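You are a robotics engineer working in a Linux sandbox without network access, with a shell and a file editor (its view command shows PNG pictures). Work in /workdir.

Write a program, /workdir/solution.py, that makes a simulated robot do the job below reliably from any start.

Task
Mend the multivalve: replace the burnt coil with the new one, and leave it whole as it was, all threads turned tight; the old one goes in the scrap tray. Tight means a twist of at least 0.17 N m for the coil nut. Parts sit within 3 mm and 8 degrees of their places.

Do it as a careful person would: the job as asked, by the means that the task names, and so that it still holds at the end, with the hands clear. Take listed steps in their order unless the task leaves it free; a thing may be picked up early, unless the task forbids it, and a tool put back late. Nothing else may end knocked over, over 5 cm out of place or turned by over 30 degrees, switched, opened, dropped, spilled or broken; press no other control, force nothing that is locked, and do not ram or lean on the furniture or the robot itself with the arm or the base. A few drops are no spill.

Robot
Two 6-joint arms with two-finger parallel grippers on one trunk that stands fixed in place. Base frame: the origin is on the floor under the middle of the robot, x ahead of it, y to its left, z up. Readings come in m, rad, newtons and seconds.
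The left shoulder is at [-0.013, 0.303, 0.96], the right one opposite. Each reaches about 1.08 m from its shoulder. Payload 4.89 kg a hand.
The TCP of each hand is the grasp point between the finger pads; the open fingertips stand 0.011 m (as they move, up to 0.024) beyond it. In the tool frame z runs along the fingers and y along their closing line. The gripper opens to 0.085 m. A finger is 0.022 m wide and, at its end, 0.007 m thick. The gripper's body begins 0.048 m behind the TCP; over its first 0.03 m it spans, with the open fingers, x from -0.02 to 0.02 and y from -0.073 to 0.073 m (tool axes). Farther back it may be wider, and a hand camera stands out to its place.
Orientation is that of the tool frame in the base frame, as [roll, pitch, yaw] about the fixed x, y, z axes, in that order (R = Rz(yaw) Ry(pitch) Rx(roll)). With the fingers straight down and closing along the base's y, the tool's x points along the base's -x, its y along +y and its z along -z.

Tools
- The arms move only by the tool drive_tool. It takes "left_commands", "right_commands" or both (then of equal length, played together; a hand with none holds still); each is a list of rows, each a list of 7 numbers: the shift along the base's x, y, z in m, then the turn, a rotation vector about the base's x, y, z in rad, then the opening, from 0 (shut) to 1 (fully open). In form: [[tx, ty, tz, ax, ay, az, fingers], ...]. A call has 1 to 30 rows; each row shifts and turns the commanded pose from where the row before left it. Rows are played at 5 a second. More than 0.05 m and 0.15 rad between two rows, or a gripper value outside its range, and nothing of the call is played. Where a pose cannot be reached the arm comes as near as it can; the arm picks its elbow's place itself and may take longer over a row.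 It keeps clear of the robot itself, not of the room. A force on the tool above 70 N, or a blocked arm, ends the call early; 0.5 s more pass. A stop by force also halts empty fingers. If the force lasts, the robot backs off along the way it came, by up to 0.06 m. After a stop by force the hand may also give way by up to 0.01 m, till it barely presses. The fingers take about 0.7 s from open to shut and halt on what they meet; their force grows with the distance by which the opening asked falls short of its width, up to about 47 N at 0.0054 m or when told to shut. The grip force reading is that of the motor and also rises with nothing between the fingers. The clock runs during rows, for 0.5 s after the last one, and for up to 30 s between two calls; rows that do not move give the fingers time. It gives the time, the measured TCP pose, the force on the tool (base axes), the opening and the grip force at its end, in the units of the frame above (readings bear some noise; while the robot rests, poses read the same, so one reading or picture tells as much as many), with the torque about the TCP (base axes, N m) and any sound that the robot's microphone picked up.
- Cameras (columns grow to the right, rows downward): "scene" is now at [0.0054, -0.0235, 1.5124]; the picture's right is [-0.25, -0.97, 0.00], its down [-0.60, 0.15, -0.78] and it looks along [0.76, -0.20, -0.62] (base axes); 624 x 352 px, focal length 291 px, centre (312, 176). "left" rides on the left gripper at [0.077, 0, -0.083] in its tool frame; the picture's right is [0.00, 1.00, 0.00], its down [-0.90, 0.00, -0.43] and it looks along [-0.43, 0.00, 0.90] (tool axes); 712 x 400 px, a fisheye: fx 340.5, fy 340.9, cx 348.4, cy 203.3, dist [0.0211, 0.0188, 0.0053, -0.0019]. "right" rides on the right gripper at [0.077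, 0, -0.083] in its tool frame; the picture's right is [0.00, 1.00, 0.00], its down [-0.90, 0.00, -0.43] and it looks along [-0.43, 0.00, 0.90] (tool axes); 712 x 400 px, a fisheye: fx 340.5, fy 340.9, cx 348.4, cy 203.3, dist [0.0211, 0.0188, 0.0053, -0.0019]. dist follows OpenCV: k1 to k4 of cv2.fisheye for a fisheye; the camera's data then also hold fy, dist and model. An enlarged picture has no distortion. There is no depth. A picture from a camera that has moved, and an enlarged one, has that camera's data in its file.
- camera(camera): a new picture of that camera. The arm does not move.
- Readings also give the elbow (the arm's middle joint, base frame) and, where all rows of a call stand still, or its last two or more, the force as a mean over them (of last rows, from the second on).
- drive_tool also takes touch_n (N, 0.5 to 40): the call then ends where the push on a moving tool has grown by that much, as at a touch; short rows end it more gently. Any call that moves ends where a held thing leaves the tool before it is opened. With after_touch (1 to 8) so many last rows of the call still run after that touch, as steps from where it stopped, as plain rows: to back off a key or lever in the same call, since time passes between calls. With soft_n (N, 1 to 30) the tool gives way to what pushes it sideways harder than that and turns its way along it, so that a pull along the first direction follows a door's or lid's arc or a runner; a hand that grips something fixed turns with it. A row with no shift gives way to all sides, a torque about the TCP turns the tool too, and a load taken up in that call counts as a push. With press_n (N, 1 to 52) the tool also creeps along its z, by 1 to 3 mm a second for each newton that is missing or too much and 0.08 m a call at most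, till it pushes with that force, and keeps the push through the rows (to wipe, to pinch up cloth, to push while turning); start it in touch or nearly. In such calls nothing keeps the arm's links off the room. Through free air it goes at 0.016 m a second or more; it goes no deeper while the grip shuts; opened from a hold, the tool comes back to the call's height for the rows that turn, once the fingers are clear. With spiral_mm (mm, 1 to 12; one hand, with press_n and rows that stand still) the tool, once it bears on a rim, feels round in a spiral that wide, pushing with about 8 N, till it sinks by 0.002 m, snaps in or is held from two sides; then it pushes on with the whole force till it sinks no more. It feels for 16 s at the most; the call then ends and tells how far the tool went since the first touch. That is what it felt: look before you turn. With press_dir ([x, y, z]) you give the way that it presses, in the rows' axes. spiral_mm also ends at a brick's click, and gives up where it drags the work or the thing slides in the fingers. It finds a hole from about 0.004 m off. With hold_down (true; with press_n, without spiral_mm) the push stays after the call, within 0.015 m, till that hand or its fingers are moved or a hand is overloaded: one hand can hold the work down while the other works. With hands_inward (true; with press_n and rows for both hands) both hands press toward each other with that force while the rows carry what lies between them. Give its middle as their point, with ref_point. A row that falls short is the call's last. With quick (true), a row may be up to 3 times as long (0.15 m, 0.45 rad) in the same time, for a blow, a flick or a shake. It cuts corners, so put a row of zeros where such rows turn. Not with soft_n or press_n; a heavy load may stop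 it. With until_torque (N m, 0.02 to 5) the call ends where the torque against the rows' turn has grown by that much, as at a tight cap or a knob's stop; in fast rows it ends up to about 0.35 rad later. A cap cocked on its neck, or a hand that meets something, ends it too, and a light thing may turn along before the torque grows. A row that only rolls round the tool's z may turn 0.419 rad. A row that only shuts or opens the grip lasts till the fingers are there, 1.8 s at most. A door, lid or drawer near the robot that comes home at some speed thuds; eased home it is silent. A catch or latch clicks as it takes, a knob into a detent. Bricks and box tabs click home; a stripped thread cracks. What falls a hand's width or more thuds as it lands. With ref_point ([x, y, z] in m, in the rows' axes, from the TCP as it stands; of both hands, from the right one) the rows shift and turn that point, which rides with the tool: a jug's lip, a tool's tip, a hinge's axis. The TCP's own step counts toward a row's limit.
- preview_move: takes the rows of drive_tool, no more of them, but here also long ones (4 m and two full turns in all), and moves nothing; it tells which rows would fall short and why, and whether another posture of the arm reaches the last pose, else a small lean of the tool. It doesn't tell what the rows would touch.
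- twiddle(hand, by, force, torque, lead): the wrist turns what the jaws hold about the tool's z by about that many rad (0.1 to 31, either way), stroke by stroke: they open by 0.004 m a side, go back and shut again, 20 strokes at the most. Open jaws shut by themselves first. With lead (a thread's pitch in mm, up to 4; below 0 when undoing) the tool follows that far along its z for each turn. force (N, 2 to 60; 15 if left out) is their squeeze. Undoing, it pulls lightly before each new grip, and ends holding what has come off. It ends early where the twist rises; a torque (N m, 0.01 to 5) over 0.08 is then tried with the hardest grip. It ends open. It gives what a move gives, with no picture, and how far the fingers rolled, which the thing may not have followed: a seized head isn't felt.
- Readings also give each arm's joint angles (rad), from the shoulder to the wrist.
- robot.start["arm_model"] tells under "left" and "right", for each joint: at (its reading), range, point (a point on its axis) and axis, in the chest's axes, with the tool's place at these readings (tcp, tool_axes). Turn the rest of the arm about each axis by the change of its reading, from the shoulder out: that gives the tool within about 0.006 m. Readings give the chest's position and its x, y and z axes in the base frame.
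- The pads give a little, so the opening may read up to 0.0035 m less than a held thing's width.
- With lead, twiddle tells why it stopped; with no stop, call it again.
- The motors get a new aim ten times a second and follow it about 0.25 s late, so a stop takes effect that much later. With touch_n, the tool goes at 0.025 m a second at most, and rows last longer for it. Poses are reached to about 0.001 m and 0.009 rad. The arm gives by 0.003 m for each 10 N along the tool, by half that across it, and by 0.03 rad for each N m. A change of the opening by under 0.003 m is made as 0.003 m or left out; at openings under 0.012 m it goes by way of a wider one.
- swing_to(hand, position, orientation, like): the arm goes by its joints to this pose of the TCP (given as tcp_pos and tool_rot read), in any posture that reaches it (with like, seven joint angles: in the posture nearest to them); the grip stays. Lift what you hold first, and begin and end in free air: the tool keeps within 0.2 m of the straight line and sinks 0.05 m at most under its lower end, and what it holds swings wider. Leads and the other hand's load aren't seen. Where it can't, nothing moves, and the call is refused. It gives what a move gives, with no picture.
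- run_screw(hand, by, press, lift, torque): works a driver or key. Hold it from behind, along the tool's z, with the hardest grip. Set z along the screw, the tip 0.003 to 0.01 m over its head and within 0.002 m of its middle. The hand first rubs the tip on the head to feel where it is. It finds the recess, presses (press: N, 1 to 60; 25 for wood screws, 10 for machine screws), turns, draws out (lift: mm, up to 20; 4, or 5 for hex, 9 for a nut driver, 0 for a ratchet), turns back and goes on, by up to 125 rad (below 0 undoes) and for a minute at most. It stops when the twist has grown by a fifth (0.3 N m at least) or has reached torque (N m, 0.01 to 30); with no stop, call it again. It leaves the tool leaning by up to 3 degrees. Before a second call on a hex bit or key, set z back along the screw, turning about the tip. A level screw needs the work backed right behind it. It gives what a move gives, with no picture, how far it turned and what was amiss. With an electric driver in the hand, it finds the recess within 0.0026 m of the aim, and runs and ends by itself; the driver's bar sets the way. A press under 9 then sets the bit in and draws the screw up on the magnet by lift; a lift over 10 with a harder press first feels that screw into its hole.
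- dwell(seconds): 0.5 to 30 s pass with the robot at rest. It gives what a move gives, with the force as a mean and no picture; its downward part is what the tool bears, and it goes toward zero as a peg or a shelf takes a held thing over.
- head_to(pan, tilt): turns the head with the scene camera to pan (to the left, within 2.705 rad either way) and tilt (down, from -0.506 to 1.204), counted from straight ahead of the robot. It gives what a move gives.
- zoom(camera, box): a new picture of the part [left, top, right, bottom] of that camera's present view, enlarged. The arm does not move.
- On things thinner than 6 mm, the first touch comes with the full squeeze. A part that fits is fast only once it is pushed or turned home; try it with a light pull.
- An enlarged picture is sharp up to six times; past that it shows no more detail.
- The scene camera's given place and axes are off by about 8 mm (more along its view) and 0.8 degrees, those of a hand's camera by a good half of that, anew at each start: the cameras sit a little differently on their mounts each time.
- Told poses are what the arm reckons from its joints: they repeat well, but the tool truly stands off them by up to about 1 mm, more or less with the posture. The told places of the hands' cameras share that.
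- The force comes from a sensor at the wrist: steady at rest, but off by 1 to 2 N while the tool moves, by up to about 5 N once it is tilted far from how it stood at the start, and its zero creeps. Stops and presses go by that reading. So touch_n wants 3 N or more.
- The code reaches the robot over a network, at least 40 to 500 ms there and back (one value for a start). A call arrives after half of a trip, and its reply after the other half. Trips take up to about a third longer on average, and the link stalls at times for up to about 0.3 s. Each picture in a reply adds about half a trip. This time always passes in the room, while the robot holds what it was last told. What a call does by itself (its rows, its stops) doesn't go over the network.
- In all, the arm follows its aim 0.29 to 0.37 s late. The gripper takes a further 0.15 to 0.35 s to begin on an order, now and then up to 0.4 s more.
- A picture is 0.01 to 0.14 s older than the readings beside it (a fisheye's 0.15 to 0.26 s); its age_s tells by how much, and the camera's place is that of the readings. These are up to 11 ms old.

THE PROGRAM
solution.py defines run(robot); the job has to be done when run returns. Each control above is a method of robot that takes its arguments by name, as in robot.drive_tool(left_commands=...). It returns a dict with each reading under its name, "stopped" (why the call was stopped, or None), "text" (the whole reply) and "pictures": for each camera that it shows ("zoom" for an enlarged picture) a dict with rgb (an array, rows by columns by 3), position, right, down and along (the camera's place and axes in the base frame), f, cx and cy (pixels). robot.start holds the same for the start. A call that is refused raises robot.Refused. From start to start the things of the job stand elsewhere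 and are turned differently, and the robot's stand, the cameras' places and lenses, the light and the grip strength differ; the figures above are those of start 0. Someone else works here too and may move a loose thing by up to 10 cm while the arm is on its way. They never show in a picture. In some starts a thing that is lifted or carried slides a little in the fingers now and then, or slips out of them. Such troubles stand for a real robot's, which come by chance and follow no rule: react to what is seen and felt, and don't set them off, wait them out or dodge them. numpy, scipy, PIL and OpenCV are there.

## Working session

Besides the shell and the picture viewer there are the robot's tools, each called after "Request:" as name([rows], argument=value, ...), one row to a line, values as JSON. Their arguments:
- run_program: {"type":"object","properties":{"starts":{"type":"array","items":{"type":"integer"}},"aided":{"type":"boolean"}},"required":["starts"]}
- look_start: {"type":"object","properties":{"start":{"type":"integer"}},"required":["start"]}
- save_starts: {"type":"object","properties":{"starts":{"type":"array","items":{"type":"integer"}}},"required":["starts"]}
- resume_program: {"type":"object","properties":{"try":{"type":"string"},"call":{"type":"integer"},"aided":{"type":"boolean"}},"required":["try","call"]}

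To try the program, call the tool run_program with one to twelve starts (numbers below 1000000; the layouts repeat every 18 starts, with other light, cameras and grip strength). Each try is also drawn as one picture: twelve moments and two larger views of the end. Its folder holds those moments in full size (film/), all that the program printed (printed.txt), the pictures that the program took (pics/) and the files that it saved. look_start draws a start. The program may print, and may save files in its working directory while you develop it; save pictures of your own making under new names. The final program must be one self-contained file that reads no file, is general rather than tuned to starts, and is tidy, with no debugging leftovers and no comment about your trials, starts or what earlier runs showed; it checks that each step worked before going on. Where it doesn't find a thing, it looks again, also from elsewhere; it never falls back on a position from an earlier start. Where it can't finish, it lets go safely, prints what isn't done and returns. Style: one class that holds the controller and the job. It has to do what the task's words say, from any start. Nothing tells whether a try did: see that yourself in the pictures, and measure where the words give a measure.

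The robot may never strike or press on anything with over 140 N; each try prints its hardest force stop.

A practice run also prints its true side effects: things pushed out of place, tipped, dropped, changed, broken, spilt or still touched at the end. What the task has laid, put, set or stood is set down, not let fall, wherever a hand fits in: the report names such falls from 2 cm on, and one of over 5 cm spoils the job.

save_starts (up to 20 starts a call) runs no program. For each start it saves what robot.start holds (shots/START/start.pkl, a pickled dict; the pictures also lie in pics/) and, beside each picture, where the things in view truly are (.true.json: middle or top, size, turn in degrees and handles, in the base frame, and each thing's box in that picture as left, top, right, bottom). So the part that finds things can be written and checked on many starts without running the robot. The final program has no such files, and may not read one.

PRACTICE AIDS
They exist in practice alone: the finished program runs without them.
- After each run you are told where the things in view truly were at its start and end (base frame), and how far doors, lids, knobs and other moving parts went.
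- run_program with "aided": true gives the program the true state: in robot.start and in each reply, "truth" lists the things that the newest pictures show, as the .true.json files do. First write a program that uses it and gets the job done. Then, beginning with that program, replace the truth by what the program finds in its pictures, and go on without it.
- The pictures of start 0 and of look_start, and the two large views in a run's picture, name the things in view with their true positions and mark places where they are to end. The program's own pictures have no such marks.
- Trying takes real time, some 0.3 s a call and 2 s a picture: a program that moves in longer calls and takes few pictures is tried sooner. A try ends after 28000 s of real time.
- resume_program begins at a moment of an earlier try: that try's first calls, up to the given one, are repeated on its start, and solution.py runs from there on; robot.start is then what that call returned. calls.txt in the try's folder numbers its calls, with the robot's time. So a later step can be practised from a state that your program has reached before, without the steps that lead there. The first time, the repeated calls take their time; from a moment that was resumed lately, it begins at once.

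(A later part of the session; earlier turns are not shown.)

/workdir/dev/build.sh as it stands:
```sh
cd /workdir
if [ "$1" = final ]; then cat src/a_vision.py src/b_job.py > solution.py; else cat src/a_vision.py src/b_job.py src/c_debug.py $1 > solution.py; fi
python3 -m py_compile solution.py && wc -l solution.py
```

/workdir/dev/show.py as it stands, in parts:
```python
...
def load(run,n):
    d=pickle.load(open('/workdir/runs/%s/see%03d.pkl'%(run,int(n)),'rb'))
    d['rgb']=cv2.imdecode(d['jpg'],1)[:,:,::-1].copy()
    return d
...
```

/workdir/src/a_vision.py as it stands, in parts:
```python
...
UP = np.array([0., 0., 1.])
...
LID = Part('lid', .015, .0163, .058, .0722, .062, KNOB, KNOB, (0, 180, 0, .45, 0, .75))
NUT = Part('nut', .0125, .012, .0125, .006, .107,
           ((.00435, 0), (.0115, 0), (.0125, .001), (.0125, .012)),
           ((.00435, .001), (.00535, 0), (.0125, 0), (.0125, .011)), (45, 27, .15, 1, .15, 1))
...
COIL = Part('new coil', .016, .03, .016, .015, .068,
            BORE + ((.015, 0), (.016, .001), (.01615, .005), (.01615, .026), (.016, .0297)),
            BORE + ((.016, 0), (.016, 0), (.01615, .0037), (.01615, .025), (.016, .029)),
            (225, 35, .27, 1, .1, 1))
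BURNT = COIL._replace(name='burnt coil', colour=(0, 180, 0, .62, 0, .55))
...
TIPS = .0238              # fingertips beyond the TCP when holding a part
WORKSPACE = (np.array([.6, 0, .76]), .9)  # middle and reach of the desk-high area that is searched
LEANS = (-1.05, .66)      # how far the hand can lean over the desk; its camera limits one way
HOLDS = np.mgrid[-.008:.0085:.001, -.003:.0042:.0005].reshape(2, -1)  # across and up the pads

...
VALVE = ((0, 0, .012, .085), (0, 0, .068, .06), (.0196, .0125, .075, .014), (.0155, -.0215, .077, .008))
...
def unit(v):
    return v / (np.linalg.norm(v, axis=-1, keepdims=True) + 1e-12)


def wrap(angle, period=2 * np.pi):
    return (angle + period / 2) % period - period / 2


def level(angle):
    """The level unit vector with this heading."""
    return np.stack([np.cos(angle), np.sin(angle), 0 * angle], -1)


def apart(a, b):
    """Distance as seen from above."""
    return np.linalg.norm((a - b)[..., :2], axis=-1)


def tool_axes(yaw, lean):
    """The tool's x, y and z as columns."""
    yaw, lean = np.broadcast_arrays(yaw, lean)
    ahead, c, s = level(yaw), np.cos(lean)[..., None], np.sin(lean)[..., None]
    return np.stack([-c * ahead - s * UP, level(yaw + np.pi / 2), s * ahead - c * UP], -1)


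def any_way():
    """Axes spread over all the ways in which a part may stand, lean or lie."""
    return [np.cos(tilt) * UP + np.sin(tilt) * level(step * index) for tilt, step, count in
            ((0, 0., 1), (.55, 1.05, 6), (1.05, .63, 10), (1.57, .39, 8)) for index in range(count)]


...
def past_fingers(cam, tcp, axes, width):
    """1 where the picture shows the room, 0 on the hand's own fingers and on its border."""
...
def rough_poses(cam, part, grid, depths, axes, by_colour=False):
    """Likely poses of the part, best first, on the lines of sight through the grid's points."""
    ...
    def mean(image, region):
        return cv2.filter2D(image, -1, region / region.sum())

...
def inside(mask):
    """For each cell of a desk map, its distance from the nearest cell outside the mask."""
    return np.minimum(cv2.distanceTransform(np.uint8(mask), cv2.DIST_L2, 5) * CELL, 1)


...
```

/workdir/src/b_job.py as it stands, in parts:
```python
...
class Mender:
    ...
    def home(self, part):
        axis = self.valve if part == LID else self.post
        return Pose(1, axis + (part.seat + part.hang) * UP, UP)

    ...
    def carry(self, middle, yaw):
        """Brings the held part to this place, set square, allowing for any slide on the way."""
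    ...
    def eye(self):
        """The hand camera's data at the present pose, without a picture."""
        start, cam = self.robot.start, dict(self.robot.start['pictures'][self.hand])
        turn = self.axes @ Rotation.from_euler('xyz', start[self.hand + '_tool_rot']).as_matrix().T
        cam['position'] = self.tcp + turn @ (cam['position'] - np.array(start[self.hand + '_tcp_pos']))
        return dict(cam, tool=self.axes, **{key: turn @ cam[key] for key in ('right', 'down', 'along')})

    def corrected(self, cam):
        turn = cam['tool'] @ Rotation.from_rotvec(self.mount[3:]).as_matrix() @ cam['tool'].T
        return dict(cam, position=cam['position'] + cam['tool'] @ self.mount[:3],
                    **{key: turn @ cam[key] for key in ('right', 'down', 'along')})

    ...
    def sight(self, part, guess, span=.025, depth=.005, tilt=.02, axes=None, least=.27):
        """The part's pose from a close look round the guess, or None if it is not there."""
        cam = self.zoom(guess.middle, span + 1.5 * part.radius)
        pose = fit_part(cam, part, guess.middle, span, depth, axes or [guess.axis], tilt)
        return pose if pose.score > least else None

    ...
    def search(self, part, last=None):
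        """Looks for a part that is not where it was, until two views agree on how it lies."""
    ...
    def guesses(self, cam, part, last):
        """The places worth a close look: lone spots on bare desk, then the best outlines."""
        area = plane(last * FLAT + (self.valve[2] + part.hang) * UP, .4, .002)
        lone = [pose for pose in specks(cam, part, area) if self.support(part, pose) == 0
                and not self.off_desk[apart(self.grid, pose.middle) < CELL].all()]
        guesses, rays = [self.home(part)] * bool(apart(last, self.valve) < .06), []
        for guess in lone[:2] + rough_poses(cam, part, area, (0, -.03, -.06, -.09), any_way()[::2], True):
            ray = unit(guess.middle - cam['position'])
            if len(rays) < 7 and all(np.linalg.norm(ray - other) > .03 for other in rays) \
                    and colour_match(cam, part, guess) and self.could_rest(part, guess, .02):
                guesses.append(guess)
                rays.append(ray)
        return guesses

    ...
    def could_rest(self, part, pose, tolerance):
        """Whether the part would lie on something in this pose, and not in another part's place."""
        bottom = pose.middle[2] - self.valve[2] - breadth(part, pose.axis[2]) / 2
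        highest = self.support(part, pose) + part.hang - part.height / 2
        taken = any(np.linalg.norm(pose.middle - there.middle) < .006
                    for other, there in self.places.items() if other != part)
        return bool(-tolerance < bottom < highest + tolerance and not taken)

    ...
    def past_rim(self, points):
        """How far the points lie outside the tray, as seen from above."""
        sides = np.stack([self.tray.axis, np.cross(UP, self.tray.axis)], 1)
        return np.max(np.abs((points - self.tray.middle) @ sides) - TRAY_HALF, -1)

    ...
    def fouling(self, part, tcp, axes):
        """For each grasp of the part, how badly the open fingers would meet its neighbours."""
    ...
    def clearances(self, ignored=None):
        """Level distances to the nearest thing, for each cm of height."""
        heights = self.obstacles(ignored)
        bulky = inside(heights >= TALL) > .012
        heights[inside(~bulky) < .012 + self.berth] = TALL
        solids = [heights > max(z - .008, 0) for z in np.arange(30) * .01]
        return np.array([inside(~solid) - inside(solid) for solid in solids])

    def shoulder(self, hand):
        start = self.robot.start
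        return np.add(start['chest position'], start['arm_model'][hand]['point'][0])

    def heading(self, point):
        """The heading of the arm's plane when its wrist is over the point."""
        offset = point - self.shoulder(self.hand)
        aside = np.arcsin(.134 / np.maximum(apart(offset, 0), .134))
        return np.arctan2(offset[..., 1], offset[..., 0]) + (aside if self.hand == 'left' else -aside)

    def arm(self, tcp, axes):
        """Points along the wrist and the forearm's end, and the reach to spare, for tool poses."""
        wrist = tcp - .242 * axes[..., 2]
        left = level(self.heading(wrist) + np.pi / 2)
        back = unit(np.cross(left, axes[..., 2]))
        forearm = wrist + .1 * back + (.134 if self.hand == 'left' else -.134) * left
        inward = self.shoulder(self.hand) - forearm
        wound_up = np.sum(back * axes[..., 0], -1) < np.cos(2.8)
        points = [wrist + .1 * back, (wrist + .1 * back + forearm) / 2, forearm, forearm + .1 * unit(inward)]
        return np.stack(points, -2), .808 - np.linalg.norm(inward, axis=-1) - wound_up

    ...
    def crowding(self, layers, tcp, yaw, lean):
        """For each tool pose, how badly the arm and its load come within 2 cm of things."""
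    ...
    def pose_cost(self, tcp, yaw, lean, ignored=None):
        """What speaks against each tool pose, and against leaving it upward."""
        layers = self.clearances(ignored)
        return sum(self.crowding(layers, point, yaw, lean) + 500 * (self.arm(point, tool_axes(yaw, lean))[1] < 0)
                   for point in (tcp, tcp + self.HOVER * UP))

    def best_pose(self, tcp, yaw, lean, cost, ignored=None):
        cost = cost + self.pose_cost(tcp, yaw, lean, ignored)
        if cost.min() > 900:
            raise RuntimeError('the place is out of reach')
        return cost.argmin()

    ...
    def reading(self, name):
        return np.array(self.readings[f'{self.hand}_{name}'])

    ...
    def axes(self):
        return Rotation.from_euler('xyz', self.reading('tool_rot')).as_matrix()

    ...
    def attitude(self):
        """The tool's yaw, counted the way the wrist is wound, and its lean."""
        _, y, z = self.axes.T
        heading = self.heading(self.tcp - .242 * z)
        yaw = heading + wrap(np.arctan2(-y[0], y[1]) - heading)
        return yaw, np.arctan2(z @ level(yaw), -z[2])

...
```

```bash
cd /workdir && cp src/b_job.py old/b_job_v3.py && cp src/a_vision.py old/a_vision_v3.py && awk 'length>100 {print FILENAME": "FNR": "$0}' src/a_vision.py src/b_job.py
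```

```text
src/a_vision.py: 51: VALVE = ((0, 0, .012, .085), (0, 0, .068, .06), (.0196, .0125, .075, .014), (.0155, -.0215, .077, .008))
src/a_vision.py: 58: FINGER = np.array([[(.012, -.001, .002), (.012, .009, .002), (.012, -.001, -.045), (.012, .019, -.04)],
src/a_vision.py: 59:                    [(.014, .001, -.042), (.014, .021, -.042), (.02, .001, -.075), (.021, .042, -.072)]])
src/a_vision.py: 136:     return cv2.cvtColor(cv2.GaussianBlur(rgb, (0, 0), 1).astype(np.float32) / 255, cv2.COLOR_RGB2HSV)
src/a_vision.py: 181:     lines = [(r, d, np.arange(count) * 2 * np.pi / count, .15 + .85 * np.cos(slant)) if d.max() < .003
src/a_vision.py: 183:     lines.append((part.radius, np.linspace(.15, .9, half) * part.height, limb * np.resize([-1, 1], half),
src/a_vision.py: 187:     points = np.stack([radius * c, radius * s, part.height / 2 - depth], -1) @ frame + middles[:, None]
src/a_vision.py: 215:             score[tried] = np.hstack([outline_score(cam, field, part, b, axis, 20) for b in batches])
src/a_vision.py: 226:     spot, ring = (cv2.filter2D(contrast, -1, mask / mask.sum()) for mask in (r < 1, abs(r - 2) < .4))
src/a_vision.py: 248:     fields = [cv2.GaussianBlur(sharp, (0, 0), blur) for blur in np.geomspace(.4 * step / pixel, .7, 4)]
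src/a_vision.py: 314:     """The red rectangular rim, with its floor below, that fits all the pictures best round centre."""
src/a_vision.py: 335:         sides = [mean(edges, (abs(b - at) < .0015) & (abs(a) < long - .006)) for at in (-short, short)]
src/a_vision.py: 336:         sides += [mean(-edges, (abs(a - at) < .0015) & (abs(b) < short - .006)) for at in (-long, long)]
src/b_job.py: 19:         self.valve = self.post = None        # the axes of the housing and of the coil, at desk height
src/b_job.py: 55:         for step in (('put down what is held', self.put_down), ('take the hand away', self.withdraw)):
src/b_job.py: 110:                 hand, idle = sorted(('left', 'right'), key=lambda side: apart(place, self.shoulder(side)))
src/b_job.py: 117:                 self.go(self.within_reach(place - .12 * level(heading) + .32 * UP, heading), heading)
src/b_job.py: 126:         """Finds the camera's mount that makes all sightings of the knob agree; returns its place."""
src/b_job.py: 209:         self.carry(home + (.128 - part.seat) * UP, heading + {NUT: self.SWING, COIL: 0}.get(part, unturned))
src/b_job.py: 352:             if np.linalg.norm(seen.middle - expected.middle) < .01 and seen.axis @ expected.axis > .995:
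src/b_job.py: 370:         yaw, lean = (a.ravel() for a in np.meshgrid(heading + turns, np.arange(-10, 7) * np.pi / 32))
src/b_job.py: 373:         cost = 2 * np.abs(lean) + .3 * np.abs(yaw - heading) + (30 if part == LID else .5) * np.abs(final)
src/b_job.py: 375:         cost += 2 * (np.abs(wrap(yaw - self.spins.get(part, 0) - self.heading(self.post))) > self.SWING)
src/b_job.py: 379:         best = self.best_pose(tcp, yaw, lean, cost + self.fouling(part, tcp, tool_axes(yaw, lean)), part)
src/b_job.py: 431:             self.load = Pose(seen.score, (seen.middle - self.tcp) @ self.axes, seen.axis @ self.axes)
src/b_job.py: 448:         spots, room, edge = (a[::3, ::3] for a in (self.grid, inside(bare) - part.foot, inside(~self.off_desk)))
src/b_job.py: 452:             cost += 6 * np.maximum(0, 1 - apart(spots, self.places[COIL].middle) / (.12 + 2 * part.foot))
src/b_job.py: 497:         self.places[part] = self.sight(part, self.places[part], span=.012, tilt=.04) or self.search(part)
src/b_job.py: 506:         cam['position'] = self.tcp + turn @ (cam['position'] - np.array(start[self.hand + '_tcp_pos']))
src/b_job.py: 507:         return dict(cam, tool=self.axes, **{key: turn @ cam[key] for key in ('right', 'down', 'along')})
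src/b_job.py: 516:         cam['clear'] = past_fingers(self.corrected(cam), self.tcp, self.axes, self.reading('grip_width'))
src/b_job.py: 523:         half = int(np.clip(eye['f'] * reach / np.linalg.norm(point - eye['position']), 60, size[1] / 2))
src/b_job.py: 545:         """Points the hand down at the centre from this height; leaning or higher if room is short."""
src/b_job.py: 547:         far, lean = (a.ravel() for a in np.meshgrid(np.linspace(height, .33, 5), (0, -.25, .25, .5)))
src/b_job.py: 578:                 if second and abs(second.axis @ first.axis) > .96 and self.could_rest(part, second, .008):
src/b_job.py: 586:         """Takes close looks at the likely places in a wide picture; returns what may be the part."""
src/b_job.py: 603:         for guess in lone[:2] + rough_poses(cam, part, area, (0, -.03, -.06, -.09), any_way()[::2], True):
src/b_job.py: 631:         """The valve and the parts that are not in the hand, as upright cylinders: top and radius."""
src/b_job.py: 633:         pillars = [(self.valve + x * away + y * np.cross(UP, away) + z * UP, r) for x, y, z, r in VALVE]
src/b_job.py: 649:         pads = np.array([(x, side * (part.radius + y), z) for x in (-.011, 0, .011) for side in (-1, 1)
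src/b_job.py: 652:         gaps = [np.maximum(apart(points, top) - r, points[..., 2] - top[2]) for top, r in self.pillars(part)]
src/b_job.py: 653:         gaps.append(np.maximum(np.abs(self.past_rim(points)) - .006, points[..., 2] - self.tray.middle[2]))
src/b_job.py: 672:         return np.arctan2(offset[..., 1], offset[..., 0]) + (aside if self.hand == 'left' else -aside)
src/b_job.py: 682:         points = [wrist + .1 * back, (wrist + .1 * back + forearm) / 2, forearm, forearm + .1 * unit(inward)]
src/b_job.py: 688:         spare = self.arm(positions + np.multiply.outer(np.arange(200), inward), tool_axes(yaw, lean))[1]
src/b_job.py: 697:             rim = (self.held.foot - .012) * level(np.arange(12) * np.pi / 6) * np.resize([1, 1, .3], 12)[:, None]
src/b_job.py: 698:             centres.append((tcp + axes @ self.load.middle)[:, None] + rim + (.009 - self.held.hang) * UP)
src/b_job.py: 702:         layer = np.clip(np.rint((offsets[..., 2] - .8 * radii) / .01).astype(int), 0, len(layers) - 1)
src/b_job.py: 710:         return sum(self.crowding(layers, point, yaw, lean) + 500 * (self.arm(point, tool_axes(yaw, lean))[1] < 0)
src/b_job.py: 769:         done = np.linspace(0, 1, int(np.linalg.norm(shift) / pace + np.linalg.norm(change) / .09) + 2)
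src/b_job.py: 805:         route = min(routes, key=lambda r: length * self.crowding(layers, r, *attitudes).mean() + .02 * r[0, 2])
```

```bash
cd /workdir && python3 - <<'E'
p='src/b_job.py'; s=open(p).read()
def rep(a,b):
    global s
    assert s.count(a)==1,(a,s.count(a)); s=s.replace(a,b)
rep("""                hand, idle = sorted(('left', 'right'), key=lambda side: apart(place, self.shoulder(side)))
                if not .35 < apart(place, self.shoulder(hand)) < 1:
""","""                distances = {side: apart(place, self.shoulder(side)) for side in ('left', 'right')}
                hand, idle = sorted(distances, key=distances.get)
                if not .35 < distances[hand] < 1:
""")
rep("""        self.carry(home + (.128 - part.seat) * UP, heading + {NUT: self.SWING, COIL: 0}.get(part, unturned))
""","""        wound = {NUT: self.SWING, COIL: 0}.get(part, unturned)
        self.carry(home + (.128 - part.seat) * UP, heading + wound)
""")
rep("""        cost = 2 * np.abs(lean) + .3 * np.abs(yaw - heading) + (30 if part == LID else .5) * np.abs(final)
        cost += 5 * regrasps * (part != BURNT)
        cost += 2 * (np.abs(wrap(yaw - self.spins.get(part, 0) - self.heading(self.post))) > self.SWING)
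""","""        unturned = wrap(yaw - self.spins.get(part, 0) - self.heading(self.post))
        cost = 2 * np.abs(lean) + .3 * np.abs(yaw - heading) + 2 * (np.abs(unturned) > self.SWING)
        cost += (30 if part == LID else .5) * np.abs(final) + 5 * regrasps * (part != BURNT)
""")
rep("""        best = self.best_pose(tcp, yaw, lean, cost + self.fouling(part, tcp, tool_axes(yaw, lean)), part)
""","""        cost += self.fouling(part, tcp, tool_axes(yaw, lean))
        best = self.best_pose(tcp, yaw, lean, cost, part)
""")
rep("""        spots, room, edge = (a[::3, ::3] for a in (self.grid, inside(bare) - part.foot, inside(~self.off_desk)))
""","""        spots, room, edge = self.grid, inside(bare) - part.foot, inside(~self.off_desk)
        spots, room, edge = spots[::3, ::3], room[::3, ::3], edge[::3, ::3]
""")
rep("""            cost += 6 * np.maximum(0, 1 - apart(spots, self.places[COIL].middle) / (.12 + 2 * part.foot))
""","""            from_coil = apart(spots, self.places[COIL].middle)
            cost += 6 * np.maximum(0, 1 - from_coil / (.12 + 2 * part.foot))
""")
rep("""        self.places[part] = self.sight(part, self.places[part], span=.012, tilt=.04) or self.search(part)
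        return self.places[part]
""","""        seen = self.sight(part, self.places[part], span=.012, tilt=.04) or self.search(part)
        self.places[part] = seen
        return seen
""")
rep("""        cam['clear'] = past_fingers(self.corrected(cam), self.tcp, self.axes, self.reading('grip_width'))
        return cam
""","""        clear = past_fingers(self.corrected(cam), self.tcp, self.axes, self.reading('grip_width'))
        return dict(cam, clear=clear)
""")
rep("""                if second and abs(second.axis @ first.axis) > .96 and self.could_rest(part, second, .008):
                    ray = unit(first.middle - cam['position'])
                    if np.linalg.norm(np.cross(second.middle - first.middle, ray)) < .005:
""","""                if second and self.could_rest(part, second, .008):
                    miss = np.cross(second.middle - first.middle, unit(first.middle - cam['position']))
                    if np.linalg.norm(miss) < .005 and abs(second.axis @ first.axis) > .96:
""")
rep("""        guesses, rays = [self.home(part)] * bool(apart(last, self.valve) < .06), []
        for guess in lone[:2] + rough_poses(cam, part, area, (0, -.03, -.06, -.09), any_way()[::2], True):
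""","""        outlines = rough_poses(cam, part, area, (0, -.03, -.06, -.09), any_way()[::2], True)
        guesses, rays = [self.home(part)] if apart(last, self.valve) < .06 else [], []
        for guess in lone[:2] + outlines:
""")
rep("""        gaps = [np.maximum(apart(points, top) - r, points[..., 2] - top[2]) for top, r in self.pillars(part)]
        gaps.append(np.maximum(np.abs(self.past_rim(points)) - .006, points[..., 2] - self.tray.middle[2]))
""","""        heights = points[..., 2]
        gaps = [np.maximum(apart(points, top) - r, heights - top[2]) for top, r in self.pillars(part)]
        gaps.append(np.maximum(np.abs(self.past_rim(points)) - .006, heights - self.tray.middle[2]))
""")
rep("""        aside = np.arcsin(.134 / np.maximum(apart(offset, 0), .134))
""","""        aside = np.arcsin(WRIST_ASIDE / np.maximum(apart(offset, 0), WRIST_ASIDE))
""")
rep("""        wrist = tcp - .242 * axes[..., 2]
""","""        wrist = tcp - WRIST_BEHIND * axes[..., 2]
""")
rep("""        forearm = wrist + .1 * back + (.134 if self.hand == 'left' else -.134) * left
""","""        bend = wrist + WRIST_LINK * back
        forearm = bend + WRIST_ASIDE * (left if self.hand == 'left' else -left)
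""")
rep("""        points = [wrist + .1 * back, (wrist + .1 * back + forearm) / 2, forearm, forearm + .1 * unit(inward)]
        return np.stack(points, -2), .808 - np.linalg.norm(inward, axis=-1) - wound_up
""","""        points = [bend, (bend + forearm) / 2, forearm, forearm + .1 * unit(inward)]
        return np.stack(points, -2), ARM_LENGTH - np.linalg.norm(inward, axis=-1) - wound_up
""")
rep("self.heading(self.tcp - .242 * z)","self.heading(self.tcp - WRIST_BEHIND * z)")
rep("""            rim = (self.held.foot - .012) * level(np.arange(12) * np.pi / 6) * np.resize([1, 1, .3], 12)[:, None]
            centres.append((tcp + axes @ self.load.middle)[:, None] + rim + (.009 - self.held.hang) * UP)
""","""            disc = level(np.arange(12) * np.pi / 6) * np.resize([1, 1, .3], (12, 1))
            underside = (self.held.foot - .012) * disc + (.009 - self.held.hang) * UP
            centres.append((tcp + axes @ self.load.middle)[:, None] + underside)
""")
rep("""        layers = self.clearances(ignored)
        return sum(self.crowding(layers, point, yaw, lean) + 500 * (self.arm(point, tool_axes(yaw, lean))[1] < 0)
""","""        layers, axes = self.clearances(ignored), tool_axes(yaw, lean)
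        return sum(self.crowding(layers, point, yaw, lean) + 500 * (self.arm(point, axes)[1] < 0)
""")
rep("""        route = min(routes, key=lambda r: length * self.crowding(layers, r, *attitudes).mean() + .02 * r[0, 2])
""","""        costs = [length * self.crowding(layers, r, *attitudes).mean() + .02 * r[0, 2] for r in routes]
        route = routes[np.argmin(costs)]
""")
rep("""            if np.linalg.norm(seen.middle - expected.middle) < .01 and seen.axis @ expected.axis > .995:
""","""            shift = np.linalg.norm(seen.middle - expected.middle)
            if shift < .01 and seen.axis @ expected.axis > .995:
""")
rep("""        half = int(np.clip(eye['f'] * reach / np.linalg.norm(point - eye['position']), 60, size[1] / 2))
""","""        distance = np.linalg.norm(point - eye['position'])
        half = int(np.clip(eye['f'] * reach / distance, 60, size[1] / 2))
""")
rep("""        spare = self.arm(positions + np.multiply.outer(np.arange(200), inward), tool_axes(yaw, lean))[1]
""","""        nearer = positions + np.multiply.outer(np.arange(200), inward)
        spare = self.arm(nearer, tool_axes(yaw, lean))[1]
""")
rep("""        pillars = [(self.valve + x * away + y * np.cross(UP, away) + z * UP, r) for x, y, z, r in VALVE]
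""","""        aside = np.cross(UP, away)
        pillars = [(self.valve + x * away + y * aside + z * UP, r) for x, y, z, r in VALVE]
""")
s=s.replace("for key in ('right', 'down', 'along')","for key in LENS_AXES")
open(p,'w').write(s)
p='src/a_vision.py'; s=open(p).read()
rep("""WORKSPACE = (np.array([.6, 0, .76]), .9)  # middle and reach of the desk-high area that is searched
LEANS = (-1.05, .66)      # how far the hand can lean over the desk; its camera limits one way
""","""WRIST_BEHIND = .242       # from the TCP back to the wrist
WRIST_LINK = .1           # from there on to the wrist's bend
WRIST_ASIDE = .134        # from there sideways to the forearm
ARM_LENGTH = .808         # from there to the shoulder, with the elbow nearly straight
LEANS = (-1.05, .66)      # how far the hand can lean over the desk; its camera limits one way
WORKSPACE = (np.array([.6, 0, .76]), .9)  # middle and reach of the desk-high area that is searched
LENS_AXES = ('right', 'down', 'along')
""")
rep("""VALVE = ((0, 0, .012, .085), (0, 0, .068, .06), (.0196""","""VALVE = ((0, 0, .012, .085), (0, 0, .068, .06),
         (.0196""")
rep("""FINGER = np.array([[(.012, -.001, .002), (.012, .009, .002), (.012, -.001, -.045), (.012, .019, -.04)],
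                   [(.014, .001, -.042), (.014, .021, -.042), (.02, .001, -.075), (.021, .042, -.072)]])
""","""FINGER = .001 * np.array([[(12, -1, 2), (12, 9, 2), (12, -1, -45), (12, 19, -40)],
                          [(14, 1, -42), (14, 21, -42), (20, 1, -75), (21, 42, -72)]])
""")
rep("""    lines.append((part.radius, np.linspace(.15, .9, half) * part.height, limb * np.resize([-1, 1], half),
                  np.sin(slant) * part.height / part.radius))
""","""    lines.append((part.radius, np.linspace(.15, .9, half) * part.height,
                  limb * np.resize([-1, 1], half), np.sin(slant) * part.height / part.radius))
""")
open(p,'w').write(s)
E
awk 'length>103 {print FILENAME": "FNR": "$0}' src/a_vision.py src/b_job.py; sh dev/build.sh; python3 -m pyflakes solution.py 2>&1 | head -3
```

```text
src/a_vision.py: 342:         sides += [mean(-edges, (abs(a - at) < .0015) & (abs(b) < short - .006)) for at in (-long, long)]
1317 solution.py
python3.13: No module named pyflakes
```

```bash
cd /workdir && grep -h "heard" runs/02[4567]*/log.txt | grep -o "heard.*" | sed 's/[0-9.]\+/N/g' | sort | uniq -c | sort -rn | head; for r in runs/02[4567]_start*; do echo -n "$(basename $r): "; awk '/^TORQUE_UP/{f=1;printf "| ";next} /^[A-Z]/{f=0} f{for(i=1;i<=NF;i++) if($i=="Mz") printf "%s ",$(i+1)}' $r/log.txt; echo; done; sh dev/build.sh final; grep -n "open(\|pickle\|truth\|import" solution.py
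```

```text
     25 heard: pop
     19 heard: snap
      2 heard: thud']
024_start41: 
024_start42: | 0.06 0.12 0.22 0.25 0.19 0.23 0.23 0.14 0.02 
024_start43: | 0.01 0.11 0.15 0.19 0.21 0.25 0.40 -0.02 
024_start44: | -0.02 0.07 0.08 0.12 0.11 0.09 0.18 0.17 0.10 0.07 0.02 -0.05 -0.11 -0.09 -0.11 -0.19 -0.05 0.11 0.28 0.33 -0.03 
024_start45: | 0.00 0.08 0.09 0.09 0.22 0.24 0.30 0.19 -0.03 
024_start46: | 0.05 0.12 0.12 0.17 0.17 0.14 0.11 0.15 0.13 0.07 0.01 0.05 -0.09 -0.09 -0.10 -0.13 0.04 0.17 0.28 0.36 0.01 
025_start41: | 0.02 0.15 0.21 0.18 0.25 0.30 0.33 0.00 
025_start47: | 0.07 0.24 0.26 0.32 0.00 
025_start48: | -0.24 0.03 0.16 0.22 0.24 0.31 0.02 
025_start49: | 0.04 0.10 0.15 0.19 0.24 0.28 0.18 -0.01 
025_start50: | -0.08 0.12 0.19 0.18 0.27 0.31 -0.05 
025_start51: | 0.07 0.15 0.18 0.25 0.25 0.22 0.25 0.18 0.25 0.10 0.00 
025_start52: | 0.05 0.17 0.20 0.25 0.27 0.15 -0.01 
025_start53: | 0.04 0.14 0.25 0.27 0.29 0.25 0.19 0.27 0.23 0.14 -0.01 
026_start0: | -0.13 0.14 0.19 0.19 0.37 -0.02 
026_start2: 
026_start3: 
026_start4: 
026_start41: | 0.00 0.03 0.05 0.05 0.07 0.05 0.01 0.00 -0.07 0.06 0.09 0.12 0.17 0.19 0.26 0.28 0.27 0.43 0.01 
026_start52: 
027_start13: | 0.05 0.15 0.19 0.28 0.23 0.21 0.22 0.15 -0.04 
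027_start2: 
027_start3: | 0.07 0.10 0.12 0.17 0.24 0.32 0.01 
027_start52: | 0.02 0.16 0.19 0.22 0.29 0.35 0.00 
027_start7: | 0.08 0.13 0.21 0.20 0.26 0.22 0.27 0.25 0.18 0.23 0.16 0.01 
1220 solution.py
6:from collections import namedtuple
8:import cv2
9:import numpy as np
10:from scipy.optimize import least_squares
11:from scipy.spatial.transform import Rotation
```

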